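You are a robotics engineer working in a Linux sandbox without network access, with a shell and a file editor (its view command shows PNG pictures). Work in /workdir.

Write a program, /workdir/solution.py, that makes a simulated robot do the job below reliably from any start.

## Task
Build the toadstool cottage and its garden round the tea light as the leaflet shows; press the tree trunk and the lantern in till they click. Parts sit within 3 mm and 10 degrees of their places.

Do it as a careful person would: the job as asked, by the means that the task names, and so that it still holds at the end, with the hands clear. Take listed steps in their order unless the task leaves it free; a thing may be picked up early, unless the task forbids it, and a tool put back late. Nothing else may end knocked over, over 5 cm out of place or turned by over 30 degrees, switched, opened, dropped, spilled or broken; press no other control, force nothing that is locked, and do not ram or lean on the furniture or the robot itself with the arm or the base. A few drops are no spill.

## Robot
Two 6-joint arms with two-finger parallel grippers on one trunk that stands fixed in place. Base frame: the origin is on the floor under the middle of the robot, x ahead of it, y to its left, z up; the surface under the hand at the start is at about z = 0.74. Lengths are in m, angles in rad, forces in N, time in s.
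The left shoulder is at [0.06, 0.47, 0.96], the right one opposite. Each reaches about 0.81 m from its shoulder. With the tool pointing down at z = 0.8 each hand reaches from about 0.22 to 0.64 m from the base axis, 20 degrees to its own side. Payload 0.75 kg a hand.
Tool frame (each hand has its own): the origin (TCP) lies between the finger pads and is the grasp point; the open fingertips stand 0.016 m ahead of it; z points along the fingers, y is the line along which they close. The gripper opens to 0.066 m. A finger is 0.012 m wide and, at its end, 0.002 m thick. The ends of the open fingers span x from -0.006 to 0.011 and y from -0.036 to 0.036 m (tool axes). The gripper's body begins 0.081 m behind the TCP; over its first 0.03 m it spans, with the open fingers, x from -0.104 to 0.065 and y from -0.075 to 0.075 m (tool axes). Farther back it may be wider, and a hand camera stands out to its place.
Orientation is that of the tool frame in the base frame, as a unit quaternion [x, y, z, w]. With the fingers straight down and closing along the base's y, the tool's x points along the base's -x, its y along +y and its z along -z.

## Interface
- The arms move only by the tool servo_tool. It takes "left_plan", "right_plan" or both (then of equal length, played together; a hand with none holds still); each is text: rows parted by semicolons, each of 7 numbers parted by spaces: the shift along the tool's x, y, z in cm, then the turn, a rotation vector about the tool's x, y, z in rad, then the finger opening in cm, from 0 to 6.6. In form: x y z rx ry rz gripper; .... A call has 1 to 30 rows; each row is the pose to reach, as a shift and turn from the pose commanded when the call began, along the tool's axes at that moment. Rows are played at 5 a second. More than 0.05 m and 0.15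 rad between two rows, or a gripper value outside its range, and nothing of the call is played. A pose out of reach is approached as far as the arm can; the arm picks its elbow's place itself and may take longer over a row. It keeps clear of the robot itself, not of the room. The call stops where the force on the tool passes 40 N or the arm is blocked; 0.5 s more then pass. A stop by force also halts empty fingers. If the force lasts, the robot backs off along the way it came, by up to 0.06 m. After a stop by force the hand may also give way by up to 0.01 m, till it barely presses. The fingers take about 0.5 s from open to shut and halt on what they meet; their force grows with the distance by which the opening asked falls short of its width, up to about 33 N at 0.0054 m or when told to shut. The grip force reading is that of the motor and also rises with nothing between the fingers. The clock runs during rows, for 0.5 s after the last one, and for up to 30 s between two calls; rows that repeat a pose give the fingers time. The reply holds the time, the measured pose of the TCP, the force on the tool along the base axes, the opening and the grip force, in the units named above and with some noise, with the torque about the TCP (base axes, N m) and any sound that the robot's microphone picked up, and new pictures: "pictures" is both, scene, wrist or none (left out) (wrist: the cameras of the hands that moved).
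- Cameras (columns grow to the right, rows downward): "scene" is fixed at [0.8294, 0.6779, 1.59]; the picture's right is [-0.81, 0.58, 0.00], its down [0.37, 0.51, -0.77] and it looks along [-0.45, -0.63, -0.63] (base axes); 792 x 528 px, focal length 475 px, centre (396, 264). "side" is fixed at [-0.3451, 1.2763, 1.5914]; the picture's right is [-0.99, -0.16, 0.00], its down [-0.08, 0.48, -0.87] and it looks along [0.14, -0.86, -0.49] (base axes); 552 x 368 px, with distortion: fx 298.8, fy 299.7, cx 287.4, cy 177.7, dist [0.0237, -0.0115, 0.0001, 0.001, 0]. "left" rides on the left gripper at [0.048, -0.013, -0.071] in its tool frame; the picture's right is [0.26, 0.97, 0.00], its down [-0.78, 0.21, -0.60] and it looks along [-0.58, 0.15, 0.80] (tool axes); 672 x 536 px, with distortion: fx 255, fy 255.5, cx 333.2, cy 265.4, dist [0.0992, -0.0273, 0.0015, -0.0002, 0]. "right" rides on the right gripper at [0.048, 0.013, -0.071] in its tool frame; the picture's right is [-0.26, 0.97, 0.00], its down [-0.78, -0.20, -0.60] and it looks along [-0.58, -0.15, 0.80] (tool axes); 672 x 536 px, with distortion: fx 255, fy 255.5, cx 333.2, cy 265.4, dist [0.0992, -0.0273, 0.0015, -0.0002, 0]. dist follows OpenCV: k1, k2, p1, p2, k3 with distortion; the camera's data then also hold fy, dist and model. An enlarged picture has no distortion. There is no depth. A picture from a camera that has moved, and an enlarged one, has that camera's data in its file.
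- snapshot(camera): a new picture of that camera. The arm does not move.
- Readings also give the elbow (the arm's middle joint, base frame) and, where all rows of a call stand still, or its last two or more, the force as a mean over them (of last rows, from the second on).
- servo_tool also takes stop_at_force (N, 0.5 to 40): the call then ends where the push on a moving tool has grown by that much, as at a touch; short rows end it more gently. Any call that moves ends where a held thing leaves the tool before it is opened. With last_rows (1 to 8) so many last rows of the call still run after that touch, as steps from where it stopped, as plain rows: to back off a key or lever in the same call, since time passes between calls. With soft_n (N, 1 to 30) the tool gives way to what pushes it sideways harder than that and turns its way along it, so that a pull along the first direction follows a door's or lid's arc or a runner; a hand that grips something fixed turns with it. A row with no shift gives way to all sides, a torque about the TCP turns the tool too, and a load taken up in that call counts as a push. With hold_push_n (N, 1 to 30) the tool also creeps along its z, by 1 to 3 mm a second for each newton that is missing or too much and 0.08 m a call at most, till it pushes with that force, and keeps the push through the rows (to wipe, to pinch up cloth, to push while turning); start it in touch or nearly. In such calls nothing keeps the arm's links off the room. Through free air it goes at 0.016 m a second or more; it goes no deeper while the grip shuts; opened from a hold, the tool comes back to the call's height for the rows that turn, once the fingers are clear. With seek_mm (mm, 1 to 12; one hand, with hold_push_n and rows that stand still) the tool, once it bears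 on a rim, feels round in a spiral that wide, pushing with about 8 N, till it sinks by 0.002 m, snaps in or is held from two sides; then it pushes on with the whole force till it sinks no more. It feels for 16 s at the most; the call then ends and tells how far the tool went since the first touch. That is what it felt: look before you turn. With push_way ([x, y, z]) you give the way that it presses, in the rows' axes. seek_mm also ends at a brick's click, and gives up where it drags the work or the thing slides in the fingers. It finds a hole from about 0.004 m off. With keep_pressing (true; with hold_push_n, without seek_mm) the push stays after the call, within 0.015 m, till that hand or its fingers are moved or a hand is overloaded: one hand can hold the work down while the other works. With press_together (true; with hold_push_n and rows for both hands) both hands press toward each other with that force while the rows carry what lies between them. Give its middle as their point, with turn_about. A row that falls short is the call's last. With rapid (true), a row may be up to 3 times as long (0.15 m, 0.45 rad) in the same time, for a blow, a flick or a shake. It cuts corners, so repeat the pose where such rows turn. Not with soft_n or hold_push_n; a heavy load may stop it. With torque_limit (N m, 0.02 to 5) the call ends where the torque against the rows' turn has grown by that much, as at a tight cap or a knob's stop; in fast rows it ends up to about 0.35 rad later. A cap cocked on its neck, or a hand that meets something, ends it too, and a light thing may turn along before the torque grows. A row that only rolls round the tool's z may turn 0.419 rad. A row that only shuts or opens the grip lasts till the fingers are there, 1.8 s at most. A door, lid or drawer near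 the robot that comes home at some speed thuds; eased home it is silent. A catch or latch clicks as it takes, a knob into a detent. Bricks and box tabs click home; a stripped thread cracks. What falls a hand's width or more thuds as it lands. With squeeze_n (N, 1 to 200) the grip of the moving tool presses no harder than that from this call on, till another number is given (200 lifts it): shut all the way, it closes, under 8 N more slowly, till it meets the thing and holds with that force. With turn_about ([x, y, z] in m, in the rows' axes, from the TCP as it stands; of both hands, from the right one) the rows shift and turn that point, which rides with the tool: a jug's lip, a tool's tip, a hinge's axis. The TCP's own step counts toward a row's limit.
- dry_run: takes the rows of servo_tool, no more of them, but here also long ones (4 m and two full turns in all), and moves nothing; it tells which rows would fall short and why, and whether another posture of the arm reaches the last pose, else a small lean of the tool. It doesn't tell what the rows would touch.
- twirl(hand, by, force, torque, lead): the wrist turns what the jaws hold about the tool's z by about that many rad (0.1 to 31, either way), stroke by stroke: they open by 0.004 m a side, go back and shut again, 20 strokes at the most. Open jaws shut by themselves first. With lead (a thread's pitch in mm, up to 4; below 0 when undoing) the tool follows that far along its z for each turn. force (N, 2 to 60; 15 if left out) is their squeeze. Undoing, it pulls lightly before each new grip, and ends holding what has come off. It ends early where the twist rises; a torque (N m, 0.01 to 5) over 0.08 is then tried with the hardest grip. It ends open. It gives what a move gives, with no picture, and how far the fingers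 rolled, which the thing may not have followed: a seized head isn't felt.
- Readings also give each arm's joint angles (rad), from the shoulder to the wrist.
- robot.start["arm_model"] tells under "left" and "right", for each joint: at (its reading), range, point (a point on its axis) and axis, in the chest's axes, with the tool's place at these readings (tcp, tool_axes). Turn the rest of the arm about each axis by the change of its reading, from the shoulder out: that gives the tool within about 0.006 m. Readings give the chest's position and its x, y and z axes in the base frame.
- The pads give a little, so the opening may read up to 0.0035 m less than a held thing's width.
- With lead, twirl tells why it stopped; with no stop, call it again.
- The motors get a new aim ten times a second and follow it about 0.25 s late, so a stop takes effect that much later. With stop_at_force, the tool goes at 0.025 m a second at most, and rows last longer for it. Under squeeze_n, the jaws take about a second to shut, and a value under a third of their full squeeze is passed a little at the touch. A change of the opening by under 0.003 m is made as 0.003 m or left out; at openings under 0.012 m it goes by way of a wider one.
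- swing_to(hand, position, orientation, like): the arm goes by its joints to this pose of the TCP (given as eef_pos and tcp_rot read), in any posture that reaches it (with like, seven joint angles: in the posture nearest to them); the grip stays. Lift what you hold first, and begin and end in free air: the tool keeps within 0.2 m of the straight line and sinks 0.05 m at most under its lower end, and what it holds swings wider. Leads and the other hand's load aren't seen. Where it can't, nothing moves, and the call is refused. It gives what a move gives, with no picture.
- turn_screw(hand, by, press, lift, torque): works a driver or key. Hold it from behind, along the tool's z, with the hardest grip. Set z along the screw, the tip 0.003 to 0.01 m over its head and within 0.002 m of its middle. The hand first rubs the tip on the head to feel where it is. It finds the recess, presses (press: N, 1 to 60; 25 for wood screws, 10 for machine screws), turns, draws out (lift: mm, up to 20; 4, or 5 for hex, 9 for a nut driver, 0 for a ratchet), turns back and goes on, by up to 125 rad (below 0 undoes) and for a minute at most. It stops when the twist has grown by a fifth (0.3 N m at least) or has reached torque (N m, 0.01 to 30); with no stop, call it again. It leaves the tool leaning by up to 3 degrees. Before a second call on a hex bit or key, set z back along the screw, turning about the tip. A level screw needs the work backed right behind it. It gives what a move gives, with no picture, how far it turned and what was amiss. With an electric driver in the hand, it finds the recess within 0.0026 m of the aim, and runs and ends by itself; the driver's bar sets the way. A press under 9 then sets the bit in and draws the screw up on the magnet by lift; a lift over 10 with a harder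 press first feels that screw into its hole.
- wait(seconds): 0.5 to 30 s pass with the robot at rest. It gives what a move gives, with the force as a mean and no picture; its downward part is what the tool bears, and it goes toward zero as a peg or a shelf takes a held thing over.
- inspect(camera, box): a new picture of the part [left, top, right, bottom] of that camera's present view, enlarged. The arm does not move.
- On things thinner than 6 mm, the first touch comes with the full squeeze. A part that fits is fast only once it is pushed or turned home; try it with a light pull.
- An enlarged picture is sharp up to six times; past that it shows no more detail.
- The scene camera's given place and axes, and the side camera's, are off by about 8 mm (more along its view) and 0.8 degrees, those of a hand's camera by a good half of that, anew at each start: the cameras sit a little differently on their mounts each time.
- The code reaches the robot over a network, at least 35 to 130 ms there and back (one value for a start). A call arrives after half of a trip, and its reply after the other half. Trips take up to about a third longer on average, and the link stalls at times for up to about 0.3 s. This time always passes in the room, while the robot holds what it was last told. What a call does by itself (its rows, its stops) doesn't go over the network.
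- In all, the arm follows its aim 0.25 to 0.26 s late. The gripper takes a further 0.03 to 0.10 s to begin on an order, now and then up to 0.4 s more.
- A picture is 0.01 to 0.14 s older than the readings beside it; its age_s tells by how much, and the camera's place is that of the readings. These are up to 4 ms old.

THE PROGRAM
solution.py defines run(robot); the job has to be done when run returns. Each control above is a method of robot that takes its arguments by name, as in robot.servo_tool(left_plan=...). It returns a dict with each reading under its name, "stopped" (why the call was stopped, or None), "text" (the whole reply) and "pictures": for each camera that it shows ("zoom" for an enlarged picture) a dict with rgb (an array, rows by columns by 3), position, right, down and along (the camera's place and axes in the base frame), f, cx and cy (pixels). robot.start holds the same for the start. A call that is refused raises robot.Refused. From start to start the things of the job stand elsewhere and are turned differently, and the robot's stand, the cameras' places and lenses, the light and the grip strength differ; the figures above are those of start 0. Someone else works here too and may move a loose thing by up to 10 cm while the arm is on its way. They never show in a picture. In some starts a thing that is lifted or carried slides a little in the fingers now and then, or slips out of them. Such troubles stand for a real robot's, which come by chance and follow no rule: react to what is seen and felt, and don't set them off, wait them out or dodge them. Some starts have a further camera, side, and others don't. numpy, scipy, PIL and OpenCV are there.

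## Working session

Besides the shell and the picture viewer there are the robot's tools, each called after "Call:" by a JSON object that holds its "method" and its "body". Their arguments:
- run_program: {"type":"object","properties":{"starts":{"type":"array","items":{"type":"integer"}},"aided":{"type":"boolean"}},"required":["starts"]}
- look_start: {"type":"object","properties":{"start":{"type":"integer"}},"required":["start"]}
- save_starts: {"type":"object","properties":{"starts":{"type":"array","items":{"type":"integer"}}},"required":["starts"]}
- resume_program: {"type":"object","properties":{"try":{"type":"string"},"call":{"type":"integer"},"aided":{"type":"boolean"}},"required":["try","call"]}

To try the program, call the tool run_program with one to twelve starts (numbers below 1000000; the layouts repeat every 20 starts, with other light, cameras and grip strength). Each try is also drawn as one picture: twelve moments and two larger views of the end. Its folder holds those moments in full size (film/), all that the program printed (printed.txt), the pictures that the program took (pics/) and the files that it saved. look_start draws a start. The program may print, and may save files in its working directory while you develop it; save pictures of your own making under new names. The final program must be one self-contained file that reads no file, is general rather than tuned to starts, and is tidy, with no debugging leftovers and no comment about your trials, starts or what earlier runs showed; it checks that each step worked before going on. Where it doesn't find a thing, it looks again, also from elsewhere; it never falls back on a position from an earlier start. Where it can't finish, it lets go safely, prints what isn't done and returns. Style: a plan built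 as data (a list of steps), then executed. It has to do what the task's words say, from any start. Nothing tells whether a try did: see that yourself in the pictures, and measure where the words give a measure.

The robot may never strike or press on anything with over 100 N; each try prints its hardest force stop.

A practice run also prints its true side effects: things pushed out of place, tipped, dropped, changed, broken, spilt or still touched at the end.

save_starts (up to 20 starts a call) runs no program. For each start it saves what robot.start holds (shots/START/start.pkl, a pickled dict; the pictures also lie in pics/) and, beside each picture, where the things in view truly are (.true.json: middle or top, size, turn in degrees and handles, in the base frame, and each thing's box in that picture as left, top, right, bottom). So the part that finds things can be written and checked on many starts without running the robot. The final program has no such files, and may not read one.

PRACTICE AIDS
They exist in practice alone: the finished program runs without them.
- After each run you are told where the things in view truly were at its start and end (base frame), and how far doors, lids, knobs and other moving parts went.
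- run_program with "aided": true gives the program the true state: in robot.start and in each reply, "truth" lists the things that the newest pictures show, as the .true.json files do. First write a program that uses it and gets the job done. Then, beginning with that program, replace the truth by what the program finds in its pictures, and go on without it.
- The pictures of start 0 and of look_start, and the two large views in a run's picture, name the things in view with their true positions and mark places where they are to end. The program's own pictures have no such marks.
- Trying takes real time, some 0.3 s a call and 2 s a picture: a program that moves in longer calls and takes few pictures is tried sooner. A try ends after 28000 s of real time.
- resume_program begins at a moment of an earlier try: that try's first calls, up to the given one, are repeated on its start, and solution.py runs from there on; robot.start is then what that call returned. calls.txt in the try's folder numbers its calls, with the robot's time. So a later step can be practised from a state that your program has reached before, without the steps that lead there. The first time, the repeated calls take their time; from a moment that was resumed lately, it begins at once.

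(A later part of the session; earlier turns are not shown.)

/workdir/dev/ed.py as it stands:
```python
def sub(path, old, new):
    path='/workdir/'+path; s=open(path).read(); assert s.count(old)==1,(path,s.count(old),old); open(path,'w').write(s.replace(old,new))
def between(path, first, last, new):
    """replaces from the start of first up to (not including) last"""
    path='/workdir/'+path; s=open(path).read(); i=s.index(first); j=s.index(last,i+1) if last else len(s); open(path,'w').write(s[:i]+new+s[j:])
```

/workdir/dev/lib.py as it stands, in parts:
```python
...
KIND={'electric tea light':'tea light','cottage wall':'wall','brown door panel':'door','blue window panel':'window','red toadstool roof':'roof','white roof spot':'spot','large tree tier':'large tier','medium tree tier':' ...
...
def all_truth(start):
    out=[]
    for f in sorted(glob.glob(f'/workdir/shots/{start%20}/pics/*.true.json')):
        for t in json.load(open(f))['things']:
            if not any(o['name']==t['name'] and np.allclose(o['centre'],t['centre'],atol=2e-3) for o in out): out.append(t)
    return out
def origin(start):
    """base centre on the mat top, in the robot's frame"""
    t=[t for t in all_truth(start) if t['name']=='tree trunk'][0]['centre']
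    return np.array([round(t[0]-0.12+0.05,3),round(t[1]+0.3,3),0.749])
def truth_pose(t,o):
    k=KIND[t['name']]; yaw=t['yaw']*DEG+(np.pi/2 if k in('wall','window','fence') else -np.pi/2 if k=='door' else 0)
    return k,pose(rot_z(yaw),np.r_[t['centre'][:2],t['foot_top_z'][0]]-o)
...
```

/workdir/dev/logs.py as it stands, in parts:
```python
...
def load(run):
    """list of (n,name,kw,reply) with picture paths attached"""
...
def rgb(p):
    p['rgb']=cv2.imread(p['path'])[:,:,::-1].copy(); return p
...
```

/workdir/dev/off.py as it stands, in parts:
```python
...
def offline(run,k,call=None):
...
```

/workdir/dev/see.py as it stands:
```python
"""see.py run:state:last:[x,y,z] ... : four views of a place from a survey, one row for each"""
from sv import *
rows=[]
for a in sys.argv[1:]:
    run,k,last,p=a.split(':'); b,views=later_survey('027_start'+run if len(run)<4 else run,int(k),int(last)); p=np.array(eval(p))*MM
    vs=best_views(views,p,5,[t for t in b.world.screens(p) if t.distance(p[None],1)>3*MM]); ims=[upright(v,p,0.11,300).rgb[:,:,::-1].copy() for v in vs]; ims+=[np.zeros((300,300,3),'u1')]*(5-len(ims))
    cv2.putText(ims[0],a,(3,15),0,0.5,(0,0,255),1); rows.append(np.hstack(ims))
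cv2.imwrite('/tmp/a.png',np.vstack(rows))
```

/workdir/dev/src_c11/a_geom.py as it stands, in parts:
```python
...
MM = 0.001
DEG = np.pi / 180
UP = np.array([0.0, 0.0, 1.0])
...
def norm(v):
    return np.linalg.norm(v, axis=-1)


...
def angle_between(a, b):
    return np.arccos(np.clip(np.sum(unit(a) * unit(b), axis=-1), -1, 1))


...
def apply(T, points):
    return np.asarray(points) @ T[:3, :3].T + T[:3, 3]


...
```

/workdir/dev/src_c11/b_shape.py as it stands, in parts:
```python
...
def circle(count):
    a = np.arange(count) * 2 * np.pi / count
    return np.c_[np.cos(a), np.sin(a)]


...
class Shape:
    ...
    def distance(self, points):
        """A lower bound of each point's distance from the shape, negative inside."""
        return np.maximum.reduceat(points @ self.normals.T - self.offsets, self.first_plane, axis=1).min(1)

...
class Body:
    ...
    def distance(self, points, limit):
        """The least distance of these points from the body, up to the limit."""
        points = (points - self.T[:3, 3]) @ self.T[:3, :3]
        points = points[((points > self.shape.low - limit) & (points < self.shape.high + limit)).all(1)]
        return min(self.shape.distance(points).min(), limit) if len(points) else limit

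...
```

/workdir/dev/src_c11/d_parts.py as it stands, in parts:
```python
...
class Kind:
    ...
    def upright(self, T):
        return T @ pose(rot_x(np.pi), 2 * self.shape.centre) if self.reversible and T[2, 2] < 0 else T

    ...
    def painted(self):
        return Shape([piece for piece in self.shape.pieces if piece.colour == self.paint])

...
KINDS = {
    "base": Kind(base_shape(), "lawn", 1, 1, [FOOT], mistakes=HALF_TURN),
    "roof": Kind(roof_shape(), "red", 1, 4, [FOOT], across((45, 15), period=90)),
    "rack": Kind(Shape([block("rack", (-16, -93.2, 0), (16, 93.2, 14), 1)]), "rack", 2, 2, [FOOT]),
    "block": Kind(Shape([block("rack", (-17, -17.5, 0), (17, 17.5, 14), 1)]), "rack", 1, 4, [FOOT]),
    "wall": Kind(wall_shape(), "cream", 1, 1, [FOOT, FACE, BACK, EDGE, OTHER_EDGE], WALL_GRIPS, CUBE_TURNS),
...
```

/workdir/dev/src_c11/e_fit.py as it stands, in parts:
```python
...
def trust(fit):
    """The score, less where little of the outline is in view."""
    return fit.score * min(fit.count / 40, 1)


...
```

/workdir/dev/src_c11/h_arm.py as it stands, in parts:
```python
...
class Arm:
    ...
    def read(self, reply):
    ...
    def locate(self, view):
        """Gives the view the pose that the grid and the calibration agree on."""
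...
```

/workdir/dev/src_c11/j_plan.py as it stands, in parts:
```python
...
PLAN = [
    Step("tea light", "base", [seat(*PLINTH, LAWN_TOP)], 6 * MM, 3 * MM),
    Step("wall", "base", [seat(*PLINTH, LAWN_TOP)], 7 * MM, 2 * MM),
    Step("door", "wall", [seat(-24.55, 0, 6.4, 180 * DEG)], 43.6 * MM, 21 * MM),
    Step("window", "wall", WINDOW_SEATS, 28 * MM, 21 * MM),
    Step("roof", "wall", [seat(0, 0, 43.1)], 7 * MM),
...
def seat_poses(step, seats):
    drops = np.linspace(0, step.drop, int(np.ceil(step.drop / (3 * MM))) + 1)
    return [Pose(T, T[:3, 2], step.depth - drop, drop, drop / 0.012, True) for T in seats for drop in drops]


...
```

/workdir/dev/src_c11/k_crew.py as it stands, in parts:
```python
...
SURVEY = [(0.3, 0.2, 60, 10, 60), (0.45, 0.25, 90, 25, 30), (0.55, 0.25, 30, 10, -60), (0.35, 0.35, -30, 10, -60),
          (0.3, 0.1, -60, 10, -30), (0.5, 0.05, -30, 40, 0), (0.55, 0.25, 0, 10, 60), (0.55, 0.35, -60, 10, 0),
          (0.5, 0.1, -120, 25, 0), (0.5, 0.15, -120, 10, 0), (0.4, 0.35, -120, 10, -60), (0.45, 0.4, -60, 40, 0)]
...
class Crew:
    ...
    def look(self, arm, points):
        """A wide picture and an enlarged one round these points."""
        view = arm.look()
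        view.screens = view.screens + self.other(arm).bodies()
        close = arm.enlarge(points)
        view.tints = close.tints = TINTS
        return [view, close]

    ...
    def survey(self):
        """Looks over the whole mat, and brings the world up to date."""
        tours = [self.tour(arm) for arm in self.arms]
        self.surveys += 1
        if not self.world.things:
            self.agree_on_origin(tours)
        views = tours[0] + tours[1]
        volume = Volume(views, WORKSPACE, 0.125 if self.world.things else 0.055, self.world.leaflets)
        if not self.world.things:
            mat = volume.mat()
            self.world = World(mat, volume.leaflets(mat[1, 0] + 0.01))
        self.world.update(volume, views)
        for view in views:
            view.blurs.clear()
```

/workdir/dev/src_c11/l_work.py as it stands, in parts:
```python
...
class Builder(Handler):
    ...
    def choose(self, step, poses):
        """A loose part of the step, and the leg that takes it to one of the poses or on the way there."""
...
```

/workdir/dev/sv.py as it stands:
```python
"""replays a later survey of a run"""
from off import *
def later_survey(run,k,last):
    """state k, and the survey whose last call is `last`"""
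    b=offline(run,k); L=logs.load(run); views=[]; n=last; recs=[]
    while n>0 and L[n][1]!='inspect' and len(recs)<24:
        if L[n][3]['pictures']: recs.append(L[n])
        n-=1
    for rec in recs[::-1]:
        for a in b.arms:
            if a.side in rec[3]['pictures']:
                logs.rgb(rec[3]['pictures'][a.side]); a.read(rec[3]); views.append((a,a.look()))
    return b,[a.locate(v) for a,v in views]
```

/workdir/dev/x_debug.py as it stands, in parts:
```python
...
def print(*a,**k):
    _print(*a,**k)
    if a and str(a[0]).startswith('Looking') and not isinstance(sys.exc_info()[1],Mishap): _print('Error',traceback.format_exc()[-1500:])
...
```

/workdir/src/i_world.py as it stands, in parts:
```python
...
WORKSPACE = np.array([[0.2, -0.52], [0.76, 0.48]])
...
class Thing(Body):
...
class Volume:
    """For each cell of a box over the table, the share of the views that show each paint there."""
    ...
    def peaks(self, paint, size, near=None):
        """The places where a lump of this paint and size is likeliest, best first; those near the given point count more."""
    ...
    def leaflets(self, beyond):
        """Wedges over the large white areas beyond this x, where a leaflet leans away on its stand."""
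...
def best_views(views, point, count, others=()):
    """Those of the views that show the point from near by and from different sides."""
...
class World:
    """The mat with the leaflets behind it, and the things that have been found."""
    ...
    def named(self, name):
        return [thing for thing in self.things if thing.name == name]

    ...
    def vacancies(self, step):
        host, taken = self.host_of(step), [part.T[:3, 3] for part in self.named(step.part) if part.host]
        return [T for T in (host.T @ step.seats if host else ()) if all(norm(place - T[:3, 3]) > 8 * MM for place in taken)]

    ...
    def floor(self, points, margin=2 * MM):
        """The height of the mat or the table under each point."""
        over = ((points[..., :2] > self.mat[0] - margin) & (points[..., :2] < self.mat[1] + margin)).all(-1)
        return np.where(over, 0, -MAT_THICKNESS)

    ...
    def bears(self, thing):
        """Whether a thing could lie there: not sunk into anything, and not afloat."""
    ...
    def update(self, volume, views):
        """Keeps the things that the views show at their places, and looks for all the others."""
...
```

```bash
cd /workdir; ls runs/028_start85 | grep -v '^m[0-9]' | tr '\n' ' '; tail -5 runs/028_start85/calls.txt | cut -c1-300; tail -c 600 runs/028_start85/printed.txt; grep -a "SURVEY\|Looking\|Once\|SURPRISE" runs/028_start85/printed.txt | cut -c1-300; echo; grep -a "SURVEY\|Looking\|Once\|SURPRISE" runs/028_start91/printed.txt | cut -c1-300
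```

```text
calls.txt film film.png log.pkl notes.pkl pics printed.txt solution.py state00.pkl state01.pkl state02.pkl state03.pkl state04.pkl state05.pkl state06.pkl state07.pkl state08.pkl state100.pkl state101.pkl 401 933.9 s servo_tool
402 936.2 s servo_tool
403 936.6 s inspect
404 937.4 s servo_tool
405 937.6 s inspect
 -0.08 -4.51] short [0.47 0.29 0.73] F [-3.59  3.8   1.06]
[400]   m112 roof s=0.88 n=370 d( -0.7  -0.2   0.1)mm ( -0.2   0.1  -0.2)deg doubt 0.10
[400]   m113 spot s=0.86 n=193 d(  0.3   0.0   0.0)mm (  0.4  -0.6   0.3)deg doubt 0.65
[400]     height 0.5 aside 0.63 turn 1.2
[402]   slide left [-11.71   0.2   22.09] short [ 0.79 -2.55  1.45] F [ 4.32 -4.95 -2.23]
[405]   m115 spot s=0.89 n=221 d( -0.0  -0.2   0.1)mm (  0.8  -3.0   0.5)deg doubt 0.73
[405]     height 0.1 aside 0.19 turn 3.1
[405] SEATED spot d( -0.1  -0.2   0.1)mm (  0.8  -3.0   0.4)deg
[405] ===== 8 spot real 1627 clock 937.4
[32] SURVEY 100 new: 19 lack ['fence', 'spot'] moved []
Looking anew, as a spot has not been found.
[324] SURVEY 101 new: [('fence', [610.0, -155.0, 22.0], 2), ('spot', [764.0, 37.0, 2.0], 88), ('spot', [772.0, 73.0, 1.0], 66)] lack [] moved []

[32] SURVEY 100 new: 19 lack ['large tier', 'fence'] moved []
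Looking anew, as a large tier has not been found.
[535] SURVEY 101 new: [('fence', [550.0, -340.0, 22.0], 1)] lack ['large tier'] moved [('block', 3.0)]
Looking anew, as a large tier has not been found.
[560] SURVEY 102 new: [] lack ['large tier'] moved []
Looking anew, as a large tier has not been found.
[586] SURVEY 103 new: [] lack ['large tier'] moved []
Looking anew, as a large tier has not been found.
[612] SURVEY 104 new: [] lack ['large tier'] moved []
Looking anew, as a large tier has not been found.
[638] SURVEY 105 new: [] lack ['large tier'] moved [('block', 1.8)]
Looking anew, as a large tier has not been found.
[664] SURVEY 106 new: [] lack ['large tier'] moved [('block', 2.1)]
Looking anew, as a large tier has not been found.
[689] SURVEY 107 new: [] lack ['large tier'] moved [('block', 1.5)]
Looking anew, as a large tier has not been found.
```

```bash
cd /workdir; for s in 80 81 82 83 84 86 87 88 89 90; do echo == $s; grep -a "SURVEY\|Looking\|Once\|SURPRISE" runs/028_start$s/printed.txt | cut -c1-220; done
```

```text
== 80
[32] SURVEY 100 new: 21 lack [] moved []
Looking anew, as the medium tier is not where it was expected.
[668] SURVEY 101 new: [('fence', [600.0, -155.0, 22.0], 3)] lack [] moved []
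Looking anew, as the medium tier can't be put there as it is held.
[720] SURVEY 102 new: [] lack [] moved []
[973] SURVEY 103 new: [] lack [] moved [('rack', 1.9)]
== 81
[32] SURVEY 100 new: 19 lack ['fence'] moved []
Looking anew, as the left arm was stopped: stopped in row 19 (left hand): the held thing left the tool; the commanded pose is now the measured one.
[564] SURVEY 101 new: [('fence', [540.0, -255.0, 22.0], 1), ('fence', [540.0, -330.0, 22.0], 1)] lack [] moved []
Once more, as the large tier has shifted in the fingers.
[895] SURVEY 102 new: [] lack [] moved []
== 82
[32] SURVEY 100 new: 21 lack [] moved []
Once more, as the trunk has shifted in the fingers.
[1077] SURVEY 101 new: [] lack [] moved []
== 83
[32] SURVEY 100 new: 21 lack [] moved []
[760] SURVEY 101 new: [] lack [] moved [('block', 1.9)]
== 84
[32] SURVEY 100 new: 19 lack ['fence'] moved []
Once more, as the trunk has shifted in the fingers.
Looking anew, as the medium tier is not where it was expected.
[592] SURVEY 101 new: [('medium tier', [400.0, -78.0, 8.0], 0), ('fence', [600.0, -115.0, 22.0], 2), ('fence', [600.0, -190.0, 22.0], 2)] lack [] moved [('block', 2.0)]
[900] SURVEY 102 new: [] lack [] moved [('block', 2.3)]
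== 86
[32] SURVEY 100 new: 19 lack ['fence'] moved []
Once more, as the roof has shifted in the fingers.
Looking anew, as the left arm was stopped: stopped in row 7 (left hand): the held thing left the tool; the commanded pose is now the measured one.
[547] SURVEY 101 new: [('large tier', [460.0, 166.0, 8.0], 0), ('fence', [600.0, -240.0, 22.0], 2), ('fence', [600.0, -165.0, 22.0], 2)] lack [] moved []
Looking anew, as the left arm was stopped: stopped in row 6 (left hand): the held thing left the tool; the commanded pose is now the measured one.
[589] SURVEY 102 new: [('large tier', [434.0, 76.0, 8.0], 0)] lack [] moved [('rack', 2.3), ('block', 1.5)]
[784] SURPRISE the fence lies otherwise than it seemed
[932] SURVEY 103 new: [] lack [] moved [('spot', 1.6), ('spot', 1.6)]
== 87
[32] SURVEY 100 new: 19 lack ['fence'] moved []
Looking anew, as a fence has not been found.
[659] SURVEY 101 new: [('fence', [550.0, -105.0, 22.0], 1), ('fence', [550.0, -180.0, 22.0], 0)] lack [] moved [('rack', 2.3)]
[829] SURVEY 102 new: [] lack [] moved [('spot', 1.5)]
== 88
[32] SURVEY 100 new: 19 lack ['fence'] moved []
Looking anew, as a fence has not been found.
[764] SURVEY 101 new: [('fence', [540.0, -240.0, 22.0], 1), ('fence', [540.0, -165.0, 22.0], 2)] lack [] moved [('rack', 1.9), ('block', 1.9)]
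[961] SURVEY 102 new: [] lack [] moved [('tea light', 1.7), ('wall', 1.7), ('window', 2.0), ('window', 2.0), ('roof', 2.4), ('spot', 2.5), ('spot', 2.8), ('spot', 2.7), ('spot', 3.1), ('trunk', 2.1), ('large tier', 2.3),
== 89
[32] SURVEY 100 new: 21 lack [] moved []
Once more, as the trunk has shifted in the fingers.
Looking anew, as the lantern can't be put there as it is held.
[1008] SURVEY 101 new: [] lack [] moved []
[1081] SURVEY 102 new: [] lack [] moved []
== 90
[32] SURVEY 100 new: 19 lack ['fence'] moved []
Once more, as the trunk has shifted in the fingers.
Looking anew, as a fence has not been found.
[660] SURVEY 101 new: [('fence', [588.0, -165.0, 22.0], 11), ('fence', [590.0, -240.0, 22.0], 2)] lack [] moved [('rack', 1.6)]
[828] SURVEY 102 new: [] lack [] moved []
```

```bash
cd /workdir; cat dev/t_find.py; cat dev/lib.py; diff dev/src_c10/i_world.py src/i_world.py | head -150
```

```text
from lib import *
import io,contextlib
def process(run,verbose=False):
    start=int(run.split('start')[1]); t0=time.time(); f=f'/tmp/sv_{run}.pkl'
    arms,V=survey_views(run); t1=time.time(); out=io.StringIO()
    with contextlib.redirect_stdout(out):
        B={}
        for s in V: w=World(); w.find('base',1,Volume(V[s],[[0.35,-0.25],[0.7,0.2]],0.025),V[s]); B[s]=w.things
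        if not all(B.values()): sys.stderr.write(out.getvalue())
        d=B['left'][0].T[:3,3]-B['right'][0].T[:3,3]; cells=np.round(d/CELL)*CELL*(1,1,0); arms['right'].calibration.shift(cells)
        for v in V['right']: arms['right'].locate(v)
        views=V['left']+V['right']; t2=time.time(); vol=Volume(views,WORKSPACE,0.055); mat=vol.mat(); t3=time.time()
        stand=vol.leaflets(mat[1,0]+0.01); [(vol.erase(b,0),vol.erase(b,0.04,0.5)) for b in stand]; w=World(mat,stand); vol.erase(w.slab,-MM)
        for name,kind in KINDS.items(): w.find(name,kind.count,vol,views)
        things=w.things
    if verbose: print(out.getvalue())
    o=origin(start)-things[0].T[:3,3]*(1,1,0); msg=[]
    for t in all_truth(start):
        if t['name'] not in KIND: continue
        k,T=truth_pose(t,o); c=np.array(t['centre'])-o; m=[x for x in things if x.name==k]
        if not m: msg.append(k+' MISSING'); continue
        x=min(m,key=lambda x:norm(x.centre-c)); e=norm(x.centre-c)*1e3; tilt=angle_between(x.T[:3,2],UP)/DEG
        per=360/KINDS[k].turns; yaw=(difference(x.T,T)[2]/DEG+per/2)%per-per/2 if per>50 and tilt<5 else 0
        if e>2 or abs(tilt-t['tilt'])>4 or abs(yaw)>3: msg.append(f"{k} e={e:.1f} tilt {tilt:.0f}/{t['tilt']} yaw {yaw:.0f}")
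    sc={}
    for x in things: sc.setdefault(x.name,[]).append(fit_body(x.shape,x.T,best_views(views,x.centre,7,w.screens(x.centre,[x])),certainty(0.01,1e-3),(0.8,),w.screens(x.centre,[x])).score)
    print(run,'placed',sum(bool(v.sighting and v.sighting.placed) for v in views),'tie',(d-cells)*1e3,'mat',(mat.mean(0)-things[0].T[:2,3])*1e3,len(stand),'t %.0f %.0f %.0f %.0f'%(t1-t0,t2-t1,t3-t2,time.time()-t3),msg)
    print('    ',' '.join(k[:6]+':'+','.join('%.2f'%s for s in v) for k,v in sc.items()),'LACK' ,[k for k in KINDS if len(sc.get(k,[]))<KINDS[k].count])
    pickle.dump(dict(things=[(x.name,x.T) for x in things],mat=mat,stand=[b.shape.points for b in stand],cal={s:(a.calibration.given,a.calibration.values) for s,a in arms.items()},cells=cells),open(f'/workdir/dev/w_{start%20}.pkl','wb'))
    return things,views,vol
if __name__=='__main__':
    for r in sys.argv[2:]: process(r,sys.argv[1]=='v')
"""loads the src modules into one namespace"""
import glob,sys,os,pickle,json,time
sys.path.insert(0,'/workdir/dev')
for _f in sorted(glob.glob('/workdir/src/*.py')): exec(compile(open(_f).read(),_f,'exec'))
from tile import tile
import logs
np.set_printoptions(precision=2,suppress=True,linewidth=200)
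KIND={'electric tea light':'tea light','cottage wall':'wall','brown door panel':'door','blue window panel':'window','red toadstool roof':'roof','white roof spot':'spot','large tree tier':'large tier','medium tree tier':'medium tier','small tree tier':'small tier','white fence':'fence','tree trunk':'trunk'}
def truth(start): return json.load(open(f'/workdir/shots/{start%20}/pics/000_scene.true.json'))['things']
def all_truth(start):
    out=[]
    for f in sorted(glob.glob(f'/workdir/shots/{start%20}/pics/*.true.json')):
        for t in json.load(open(f))['things']:
            if not any(o['name']==t['name'] and np.allclose(o['centre'],t['centre'],atol=2e-3) for o in out): out.append(t)
    return out
def origin(start):
    """base centre on the mat top, in the robot's frame"""
    t=[t for t in all_truth(start) if t['name']=='tree trunk'][0]['centre']
    return np.array([round(t[0]-0.12+0.05,3),round(t[1]+0.3,3),0.749])
def truth_pose(t,o):
    k=KIND[t['name']]; yaw=t['yaw']*DEG+(np.pi/2 if k in('wall','window','fence') else -np.pi/2 if k=='door' else 0)
    return k,pose(rot_z(yaw),np.r_[t['centre'][:2],t['foot_top_z'][0]]-o)
def upright(v,P,size,px=400):
    P=np.array(P,float); z=P-v.eye; d=norm(z); z/=d; x=np.cross(z,UP) if abs(z[2])<0.97 else np.cross(np.cross(z,[0,-1.,0]),z); x=unit(x); y=np.cross(z,x)
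    w=View(dict(right=[1,0,0],down=[0,1,0],along=[0,0,1],position=[0,0,0],rgb=np.zeros((px,px,3),'u1'),f=px*d/size,cx=px/2,cy=px/2),pose(np.c_[x,y,z],v.eye))
    uv=np.stack(np.meshgrid(np.arange(px),np.arange(px)),-1).reshape(-1,2)
    w.rgb=sample(v.rgb,v.project(w.eye+w.rays(uv)).reshape(px,px,2),cv2.INTER_CUBIC); w.balance=v.balance; return w
def draw(v,bodies,im=None,col=(0,255,0),r=7,sp=5):
    im=v.rgb[:,:,::-1].copy() if im is None else im
    for b in bodies:
        P=b.shape.outline(inverse(v.T)@b.T,sp/v.focal[0])[0]
        for p in v.project(apply(b.T,P)): cv2.circle(im,tuple(np.int32(p*8)),r,col,-1,cv2.LINE_AA,3)
    return im
def closeups():
    V=pickle.load(open('/workdir/dev/V.pkl','rb')); o=origin(0)
    return [(n,side,View(logs.rgb(dict(p)),shifted(T,-o))) for n,side,p,T in V]
def show_edges(v,b,others=(),reach=1e-3,px=380,size=None,label=None):
    w=upright(v,b.centre,size or b.shape.radius*2.1,px); im=w.rgb[:,:,::-1].copy(); e=find_edges(v,b,reach,others)
    if e is not None:
        for p,q,s,ql in zip(w.project(e.points),w.project(e.points+e.outward*e.offset[:,None]),e.support,e.quality):
            cv2.circle(im,tuple(np.int32(p*8)),9,(0,255,0) if s>0.5 else (0,200,255) if s>0.25 else (0,0,255) if ql>0.25 else (255,0,255),-1,cv2.LINE_AA,3)
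            if ql>0.25: cv2.line(im,tuple(np.int32(p*8)),tuple(np.int32(q*8)),(255,255,0),1,cv2.LINE_AA,3)
    if label is not None: cv2.putText(im,str(label),(5,20),0,0.6,(0,0,255),2)
    return im
SHAPES={k:v.shape for k,v in KINDS.items()}
def survey_views(run,n=24):
    """replays the survey pictures of a run: arms, {side: views}"""
    L=logs.load(run); st=L[0][3]
    for p in st['pictures'].values(): logs.rgb(p)
    class R: start=st
    arms={s:Arm(R,s) for s in('left','right')}; V={s:[] for s in arms}
    for rec in L[1:]:
        for s in arms:
            if s in rec[3]['pictures'] and sum(map(len,V.values()))<n:
                logs.rgb(rec[3]['pictures'][s]); arms[s].read(rec[3]); V[s].append(arms[s].look())
    for s in arms:
        for v in V[s]: arms[s].locate(v)
    return arms,V
def world_of(start,run=None):
    w=pickle.load(open(f'/workdir/dev/w_{start%20}.pkl','rb')); W=World(w['mat'],[Body(Shape([solid('white',p/MM)]),np.eye(4)) for p in w['stand']]); W.things=[Thing(n,T) for n,T in w['things']]
    if run is None: return W,w
    arms,V=survey_views(run); arms['right'].calibration.shift(w['cells'])
    for v in V['right']: arms['right'].locate(v)
    return W,V['left']+V['right']
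37c37
<     def __init__(self, views, bounds, top):
---
>     def __init__(self, views, bounds, top, leaflets=()):
42c42
<             likeness = self.likeness(view)
---
>             likeness = self.likeness(view, leaflets)
52,53c52,53
<     def likeness(self, view):
<         """Per pixel of the halved picture: how like each paint it is and, last, whether it is free of the fingers."""
---
>     def likeness(self, view, leaflets):
>         """Per pixel of the halved picture: how like each paint it is and, last, whether it is free of fingers and leaflets."""
62a63,66
>         rays = view.rays(np.moveaxis(np.mgrid[:view.size[1]:4, :view.size[0]:4][::-1], 0, -1) + 1.5)
>         for leaflet in leaflets:
>             hidden = leaflet.hides(view.eye, view.eye + rays).reshape(view.size[::-1] // 4)
>             like[hidden.repeat(2, 0).repeat(2, 1)] = 0
68,69c72,73
<     def peaks(self, paint, size):
<         """The places where a lump of this paint and size is likeliest, best first."""
---
>     def peaks(self, paint, size, near=None):
>         """The places where a lump of this paint and size is likeliest, best first; those near the given point count more."""
74c78,80
<         return [self.point(cell) for cell in cells[np.argsort(-smooth[tuple(cells.T)])]]
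---
>         places = self.point(cells.T).T
>         away = 0 if near is None else norm((places - near)[:, :2])
>         return places[np.argsort(-smooth[tuple(cells.T)] / np.hypot(away, 0.15))]
92a99,107
>     def confine(self, bodies, reach):
>         """Clears the cells that lie higher than this over the mat and the bodies, so that nothing in them would be borne."""
>         xs, ys, zs = np.meshgrid(*self.axes, indexing="ij", sparse=True)
>         borne = zs < reach
>         for body in bodies:
>             borne = borne | (np.hypot(xs - body.centre[0], ys - body.centre[1]) < body.shape.radius + reach / 2) & (zs < corners(body)[:, 2].max() + reach)
>         for share in self.shares.values():
>             share *= borne
> 
131a147
>         self.lost = {}      # where the last thing of each kind was before it was missed
137a154,161
>     def host_of(self, step):
>         """The thing that takes the step's parts, if it is ready for them."""
>         return next((thing for thing in self.named(step.host) if thing.host or thing.name == "base"), None)
> 
>     def vacancies(self, step):
>         host, taken = self.host_of(step), [part.T[:3, 3] for part in self.named(step.part) if part.host]
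>         return [T for T in (host.T @ step.seats if host else ()) if all(norm(place - T[:3, 3]) > 8 * MM for place in taken)]
> 
199c223,225
<             best = max([best] + [refined(fit.T) for fit in sorted(rough, key=trust)[-3 - len(rough) // 25:]], key=trust)
---
>             fit = max([refined(fit.T) for fit in sorted(rough, key=trust)[-3 - len(rough) // 25:]], key=trust)
>             if trust(fit) > trust(best) + 0.05 * (len(some) > 1):
>                 best = fit
211c237,250
<     def find(self, name, count, volume, views, doubtful=(), fallen=False):
---
>     def candidates(self, name, count, volume, views, taken):
>         """Fits of a kind: in its vacant seats, and at the likeliest places that are not taken."""
>         kind, later = KINDS[name], name in self.lost
>         for T in [T for step in PLAN if step.part == name and later for T in self.vacancies(step)]:
>             fit = self.check(Thing(name, T), views)
>             if trust(fit) > CONFIRMED:
>                 yield fit
>         size, rests = kind.painted.high - kind.painted.low, [[rest] for rest in kind.rests] + [kind.tilts] * bool(later and kind.grips)
>         for place in volume.peaks(kind.paint, size, self.lost.get(name))[:count + 3]:
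>             place[2] = max(place[2], self.floor(place) + 0.35 * size.min())
>             if all(body.distance(place[None], 1) > 2 * MM for body in taken()):
>                 yield self.recognise(kind, rests, place, volume, views)
> 
>     def find(self, name, count, volume, views, doubtful=()):
214,220c253,254
<         size, rests = kind.painted.high - kind.painted.low, [[rest] for rest in kind.rests] + [kind.tilts] * bool(fallen and kind.grips)
<         for place in volume.peaks(kind.paint, size)[:count + 3]:
<             place[2] = max(place[2], self.floor(place) + 0.35 * size.min())
<             if any(body.distance(place[None], 1) < 2 * MM for body in [*self.things, *found] if body not in doubtful):
<                 continue
<             fit = self.recognise(kind, rests, place, volume, views)
<             thing = Thing(name, fit.T)
---
>         for fit in self.candidates(name, count, volume, views, lambda: [body for body in [*self.things, *found] if body not in doubtful]):
>             thing = Thing(name, kind.upright(fit.T))
222,223c256
<             sunk = any(body.distance(apply(fit.T, kind.painted.wire), 1) < -4 * MM for body in self.things)
<             if trust(fit) > max([DOUBTFUL] + [found[other] for other in rivals]) and not sunk:
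---
>             if trust(fit) > max([DOUBTFUL] + [found[other] for other in rivals]) and self.bears(thing):
232a266,274
>     def bears(self, thing):
>         """Whether a thing could lie there: not sunk into anything, and not afloat."""
>         points, others = apply(thing.T, thing.kind.painted.wire), self.things + self.leaflets
>         if (points[:, 2] - self.floor(points)).min() < -6 * MM or any(body.distance(points, 1) < -4 * MM for body in others):
>             return False
>         if any(norm(other.centre - thing.centre) < 8 * MM or other.gap(thing, MM) < -2 * MM for other in self.named(thing.name)):
>             return False
>         return corners(thing)[:, 2].min() < 18 * MM or room([thing], self.things, 5 * MM) < 5 * MM
> 
237,238c279,280
<     def confirm(self, thing, views):
<         """The trust that a thing is about where it should be, which a built one keeps unless it is seen to be gone."""
---
>     def check(self, thing, views):
>         """The fit of a thing about where it should be."""
241c283,287
<         fit = fit_body(thing.shape, thing.T, views, certainty(3 * DEG, 2 * MM), (4, 2.5, 1.5, 0.8), others)
---
>         return fit_body(thing.shape, thing.T, views, certainty(3 * DEG, 2 * MM), (4, 2.5, 1.5, 0.8), others)
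> 
>     def confirm(self, thing, views):
>         """The trust that a thing is about where it should be; built ones and racks keep it unless they are seen to be gone."""
>         fit = self.check(thing, views)
243c289,290
<             return fit.score + 0.2 + (fit.count < IN_SIGHT)
---
>             knocked = fit.count > 2 * IN_SIGHT and thing.strays(fit.T, 12 * DEG, 4.5 * MM)
>             return 0.0 if knocked else fit.score + 0.2 + (fit.count < IN_SIGHT)
246,247c293,294
<             thing.views = views[:4]
<         return trust(fit)
---
>             thing.views = best_views(views, thing.centre, 4, self.screens(thing.centre, [thing]))
>         return max(trust(fit), 0.45 * (thing.kind.paint == "rack"))
250c297
<         """Finds a thing that may have been pushed and turned with all that it carries."""
---
>         """Looks for a thing that may have been pushed and turned with all that it carries; tells whether it was found."""
262,263c309
<         if best.score == DOUBTFUL:
<             raise Mishap(f"the {thing.name} has not been found again")
---
>         return best.score > DOUBTFUL
269d314
<             volume.erase(leaflet, 0.04, 0.5)
271,274c316,317
<         for thing in self.things:
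<             if not thing.host and len(self.built_on(thing)) > 1 and self.confirm(thing, views) < CONFIRMED:
<                 self.trace(thing, volume, views)
<         fallen = bool(self.things)
---
>         if self.things:
>             volume.confine(self.things, 45 * MM)
276c319,325
<             trusts = {thing: self.confirm(thing, views) for thing in self.things if len(self.built_on(thing)) == 1}
---
>             carriers = [thing for thing in self.things if len(self.built_on(thing)) > 1]
>             astray = [thing for thing in carriers
```

```bash
cd /workdir; python3 - <<'EOF'
import sys; sys.path.insert(0,'/workdir/dev')
from ed import *
sub('src/k_crew.py','''        volume = Volume(views, WORKSPACE, 0.125 if self.world.things else 0.055, self.world.leaflets)
        if not self.world.things:
            mat = volume.mat()
            self.world = World(mat, volume.leaflets(mat[1, 0] + 0.01))
        self.world.update(volume, views)
''','''        if not self.world.things:
            ground = Volume(views, WORKSPACE, MM)
            mat = ground.mat()
            self.world = World(mat, ground.leaflets(mat[1, 0] + 0.01))
        self.world.update(Volume(views, WORKSPACE, 0.125 if self.world.things else 0.055, self.world.leaflets), views)
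''')
EOF
cat > dev/t_first.py <<'EOF'
"""t_first.py run ... : replays the first survey through Crew.survey and compares it with the truth"""
from lib import *
def first(run):
    L=logs.load(run); st=L[0][3]
    for p in st['pictures'].values(): logs.rgb(p)
    class R: start=st
    b=Builder(R); V={a.side:[] for a in b.arms}
    import re
    last=int(re.search(r'\[(\d+)\] SURVEY',open(f'/workdir/runs/{run}/printed.txt').read())[1])
    for rec in L[1:last+1]:
        for a in b.arms:
            if a.side in rec[3]['pictures']:
                logs.rgb(rec[3]['pictures'][a.side]); a.read(rec[3]); V[a.side].append(a.look())
    b.tour=lambda a:[a.locate(v) for v in V[a.side]]
    return b,V
def compare(b,start):
    things=b.world.things; o=origin(start)-things[0].T[:3,3]*(1,1,0); msg=[]
    for t in all_truth(start):
        if t['name'] not in KIND: continue
        k,T=truth_pose(t,o); c=np.array(t['centre'])-o; m=[x for x in things if x.name==k]
        if not m: msg.append(k+' MISSING'); continue
        x=min(m,key=lambda x:norm(x.centre-c)); e=norm(x.centre-c)*1e3; tilt=angle_between(x.T[:3,2],UP)/DEG
        if e>3 or abs(tilt-t['tilt'])>6: msg.append(f"{k} e={e:.1f} tilt {tilt:.0f}/{t['tilt']}")
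    return msg
if __name__=='__main__':
    for run in sys.argv[1:]:
        t0=time.time(); b,V=first(run); b.survey(); W=b.world
        print(run,'%.0fs'%(time.time()-t0),len(W.things),'lack',[k for k in KINDS if len(W.named(k))<KINDS[k].count],compare(b,int(run.split('start')[1])),'leaflets',[(np.round(l.shape.low*1e3).tolist(),np.round(l.shape.high*1e3).tolist()) for l in W.leaflets] if len(W.leaflets)!=1 else 1,flush=True)
EOF
(timeout 550 dev/py dev/t_first.py 028_start85 028_start81 028_start84 028_start86 > /tmp/o1.txt 2>&1 &); timeout 550 dev/py dev/t_first.py 028_start91 028_start87 028_start88 028_start90; sleep 20; cat /tmp/o1.txt
```

```text
028_start91 44s 20 lack ['large tier'] ['large tier MISSING'] leaflets 1
028_start87 53s 21 lack [] [] leaflets 1
028_start88 45s 21 lack [] [] leaflets 1
028_start90 48s 21 lack [] [] leaflets 1
028_start85 41s 21 lack [] [] leaflets 1
028_start81 42s 21 lack [] [] leaflets 1
028_start84 38s 21 lack [] [] leaflets 1
028_start86 33s 21 lack [] [] leaflets 1
```

View /workdir/runs/028_start91/film.png

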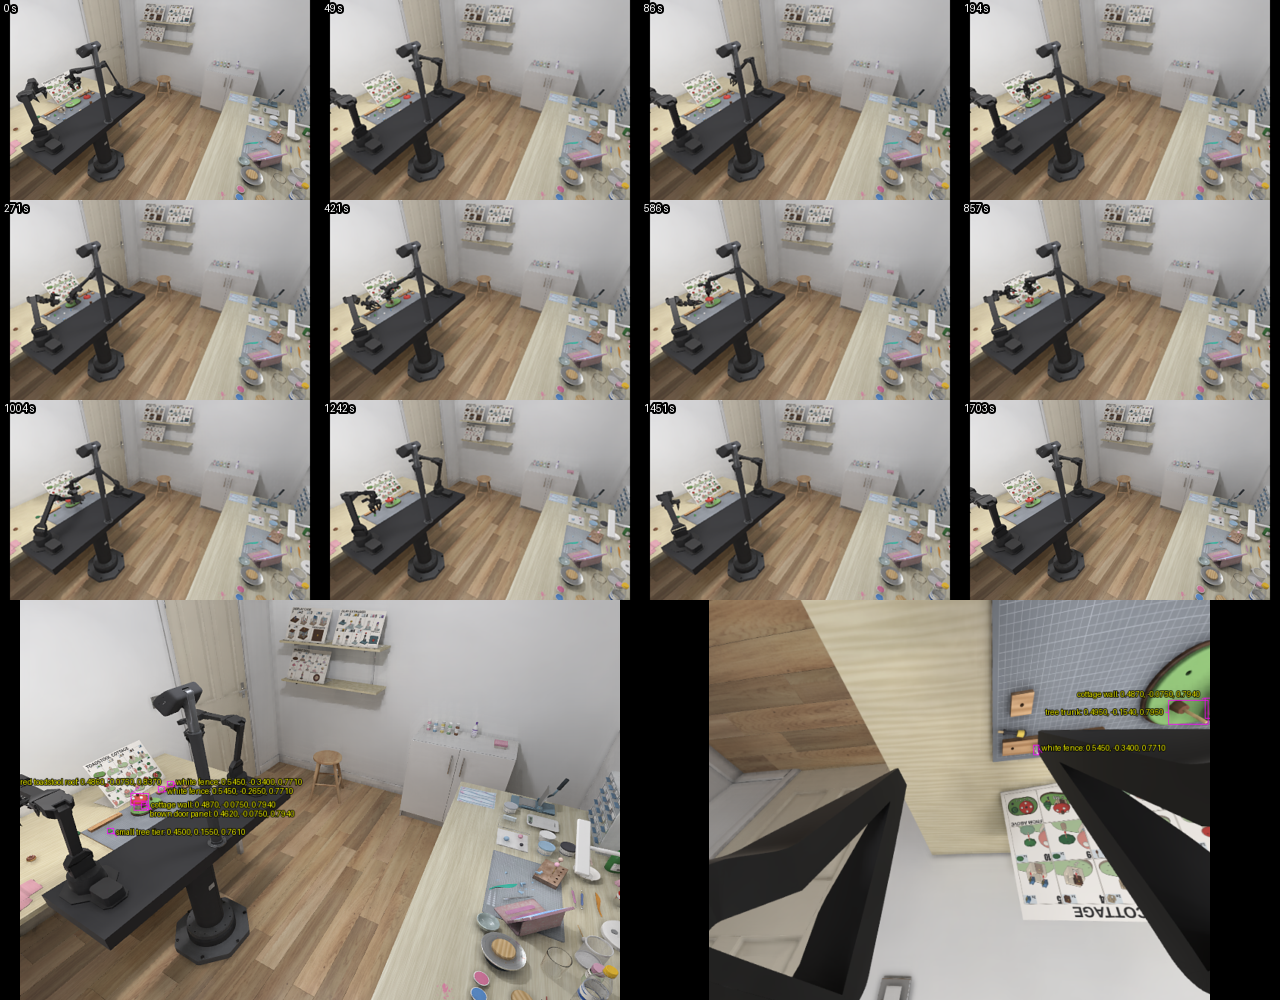

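```bash
cd /workdir; cat > /tmp/t.py <<'EOF'
import sys; sys.path.insert(0,'/workdir/dev')
from t_first import *
b,V=first('028_start91')
old=World.candidates
def cand(s,name,count,volume,views,taken):
    if name=='large tier': print('peaks',volume.peaks('dark green',KINDS[name].painted.high-KINDS[name].painted.low)[:6]*1e3, 'leaflet',s.leaflets[0].shape.low*1e3,s.leaflets[0].shape.high*1e3,'mat',s.mat*1e3)
    for f in old(s,name,count,volume,views,taken):
        if name=='large tier': t=Thing(name,f.T); print(t.centre*1e3,trust(f),f.score,f.count,s.bears(t),s.leaflets[0].distance(apply(t.T,t.kind.painted.wire),1).min())
        yield f
World.candidates=cand
b.survey(); W=b.world
o=origin(91)-W.things[0].T[:3,3]*(1,1,0); p=np.array([0.601,0.259,0.748])-o; print(p*1e3)
views=V['left']+V['right']
vs=best_views(views,p,8); ims=[upright(v,p,0.16,300).rgb[:,:,::-1].copy() for v in vs]; print(len(vs),[round(norm(v.eye-p),2) for v in vs]); ims+=[np.zeros((300,300,3),'u1')]*(8-len(ims))
cv2.imwrite('/tmp/a.png',np.vstack([np.hstack(ims[:4]),np.hstack(ims[4:])]))
EOF
dev/py /tmp/t.py
```

```text
peaks [[ 605.  260.   -6.]
 [ 602. -178.    0.]] leaflet [ 644. -544.   -9.] [938. 128. 171.] mat [[ 271. -440.]
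 [ 591.  240.]]
[606.2  259.34  -1.02] 0.8571384459102709 0.8571384459102709 261 False 0.2171448457789665
[ 605.27 -182.53   -0.44] 0.3721067475722359 0.3721067475722359 181 False 0.0261312683827159
[605.9  259.06  -1.  ]
8 [np.float64(0.24), np.float64(0.27), np.float64(0.28), np.float64(0.25), np.float64(0.35), np.float64(0.59), np.float64(0.44), np.float64(0.36)]
```

```bash
cd /workdir; python3 - <<'EOF'
import sys; sys.path.insert(0,'/workdir/dev')
from ed import *
sub('src/i_world.py','(points[:, 2] - self.floor(points)).min() < -6 * MM','(points[:, 2] - self.floor(points, -15 * MM)).min() < -6 * MM')
EOF
cat > /tmp/t.py <<'EOF'
import sys,resource; sys.path.insert(0,'/workdir/dev')
from sv import *
b=offline('028_start85',8); W=b.world; step=[s for s in PLAN if s.part=='spot'][0]
print([(np.round(t.centre*1e3),bool(t.host)) for t in W.named('spot')],W.leaflets[0].shape.low*1e3,W.leaflets[0].shape.high*1e3,W.mat)
resource.setrlimit(resource.RLIMIT_AS,(3<<30,3<<30))
t=time.time()
try: print(b.choose(step,seat_poses(step,W.vacancies(step))))
except BaseException as e:
    import traceback; traceback.print_exc()
print(time.time()-t,resource.getrusage(0).ru_maxrss/1e3)
EOF
timeout 500 dev/py /tmp/t.py;  dev/py dev/see.py 028_start85:101:324:[764,37,2] 028_start85:101:324:[625,100,5] 028_start85:101:324:[335,312,10] 
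```

```text
[(array([764.,  37.,   2.]), False), (array([772.,  73.,   1.]), False), (array([552.,  60.,  89.]), True), (array([525.,  34.,  89.]), True)] [ 710. -307.   -9.] [938. 143. 171.] [[ 0.33 -0.33]
 [ 0.65  0.35]]
77.64067935943604 2129.1Traceback (most recent call last):
  File "/tmp/t.py", line 7, in <module>
    try: print(b.choose(step,seat_poses(step,W.vacancies(step))))
               ~~~~~~~~^^^^^^^^^^^^^^^^^^^^^^^^^^^^^^^^^^^^^^^^^
  File "/workdir/src/l_work.py", line 338, in choose
    raise Mishap(f"there is no way to take the {step.part} to its place")
lib.Mishap: there is no way to take the spot to its place
```

View /tmp/a.png

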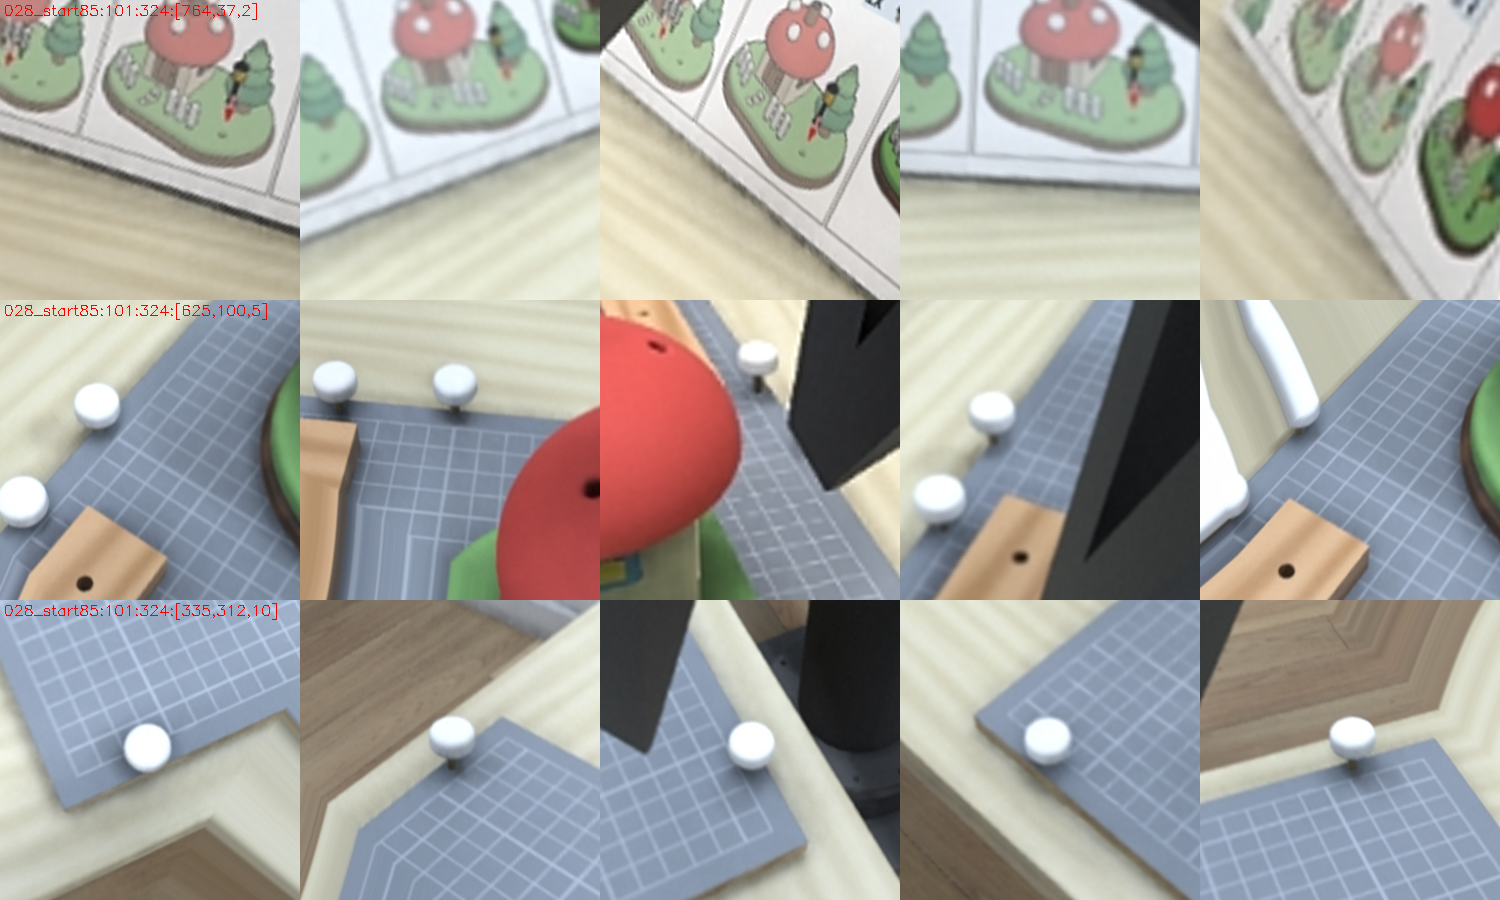

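```bash
cd /workdir; cat > /tmp/t.py <<'EOF'
import sys; sys.path.insert(0,'/workdir/dev')
from sv import *
b,views=later_survey('028_start85',101,324); W=b.world
old=World.candidates
def cand(s,name,count,volume,views,taken):
    k=KINDS[name]; print(name,count,'peaks',np.round(volume.peaks(k.paint,k.painted.high-k.painted.low)[:12]*1e3).tolist())
    for f in old(s,name,count,volume,views,taken):
        t=Thing(name,f.T); print('  ',t.centre*1e3,'%.2f %.2f'%(trust(f),f.score),f.count,s.bears(t))
        yield f
World.candidates=cand
vol=Volume(views,WORKSPACE,0.125,W.leaflets); W.update(vol,views)
g=Volume(views,[[0.2,-0.6],[0.95,0.6]],MM); im=np.uint8(255*np.clip(g.shares['white'][...,0],0,1)); im=cv2.cvtColor(im,cv2.COLOR_GRAY2BGR); im=cv2.resize(im,None,fx=3,fy=3)
for p in W.leaflets[0].shape.points: cv2.circle(im,(int((p[1]+0.6)*1e3),int((p[0]-0.2)*1e3)),3,(0,0,255),-1)
cv2.imwrite('/tmp/a.png',im)
EOF
dev/py /tmp/t.py; cat src/e_fit.py | sed -n 95,147p
```

```text
fence 1 peaks [[608.0, -154.0, 30.0], [758.0, 50.0, 3.0], [758.0, 152.0, 21.0], [653.0, -181.0, -6.0], [440.0, 26.0, 12.0], [599.0, -235.0, 39.0], [650.0, -229.0, -6.0], [731.0, 110.0, 33.0], [635.0, -193.0, 9.0], [719.0, 203.0, 57.0], [302.0, 449.0, -6.0], [653.0, 89.0, -6.0]]
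   [ 609.52 -155.41   22.16] 0.72 0.72 157 True
spot 3 peaks [[758.0, 38.0, -3.0], [440.0, 26.0, 12.0], [758.0, 179.0, 21.0], [758.0, 158.0, 18.0], [758.0, 65.0, 3.0], [758.0, 119.0, 12.0], [758.0, 143.0, 15.0], [716.0, 203.0, 57.0], [332.0, 317.0, 6.0], [758.0, 212.0, 27.0], [644.0, 104.0, 15.0], [737.0, 104.0, 27.0]]
   [763.63  36.53   2.25] 0.38 0.38 68 True
   [772.18  73.47   0.56] 0.35 0.35 69 True
   [770.15 110.49  -0.42] 0.30 0.30 93 True
   [759.58 136.63  17.95] 0.21 0.21 87 True
   [765.58 149.23  16.12] 0.20 0.20 75 True
   [747.95 110.95  26.98] 0.18 0.18 100 True
    quality = (painted * contrast ** 2 / (contrast ** 2 + 0.015 ** 2))[:, 1:-1] * peak
    rank = quality * (contrast[:, 1:-1] + 0.02) ** 0.3 / (1 + (places[6:-6] / span) ** 2)
    i, k = np.arange(len(points)), rank.argmax(1)
    a, b, c = change[i, k], change[i, k + 1], change[i, k + 2]
    offset = places[k + 6] + step * np.clip(0.5 * (a - c) / np.minimum(a - 2 * b + c, -1e-6), -1, 1)
    middle = len(places) // 2
    in_view = np.isin(colours, ("dark", "iron", "hole")) | (unlikeness([t[:, middle - 3] for t in tone], PAINTS["dark"]) > 1.7) | (quality[i, k] > 0.3)
    return Edges(*(v[in_view] for v in (points, outward, offset / gain, quality[i, k], 1 / gain, owner)))


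def edge_equations(edges, origin, reach):
    """Information and gradient for a step of the body about the origin."""
    noise = np.hypot(0.1 * MM, 0.35 * edges.pixel)
    weight = 0.2 * edges.quality / noise ** 2 / (1 + edges.offset ** 2 / (4 * noise ** 2 + (0.4 * reach) ** 2)) ** 2
    J = np.c_[np.cross(edges.points - origin, edges.outward), edges.outward]
    return J.T @ (J * weight[:, None]), J.T @ (weight * edges.offset)


@dataclass
class Fit:
    T: np.ndarray
    information: np.ndarray
    score: float            # the share of the outline that the pictures confirm
    count: int              # the number of outline points in view


def trust(fit):
    """The score, less where little of the outline is in view."""
    return fit.score * min(fit.count / 40, 1)


def evidence(fit):
    return (fit.score - 0.3) * fit.count


def fit_body(shape, T, views, prior, reaches=(4, 2, 1, 0.6), others=(), expected=None, spacing=5):
    """Moves the shape from T till its outlines match the views; prior holds it to the expected pose."""
    expected = T if expected is None else expected
    information, found = prior, []
    for reach in np.multiply(reaches, MM):
        body = Body(shape, T)
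        found = [e for e in (find_edges(view, body, reach, others, spacing) for view in views) if e is not None]
        for shrink in (1.5, 1, 0.6):
            information, gradient = prior.copy(), prior @ difference(expected, T)
            for edges in found:
                more, pull = edge_equations(edges, T[:3, 3], reach * shrink)
                information, gradient = information + more, gradient + pull
            step = np.linalg.solve(information, gradient)
            for edges in found:
                edges.offset = edges.offset - np.sum((np.cross(step[:3], edges.points - T[:3, 3]) + step[3:]) * edges.outward, 1)
            T = nudged(T, step)
    count = sum(len(edges.points) for edges in found)
    return Fit(T, information, sum(edges.support.sum() for edges in found) / (count + 3), count)
```

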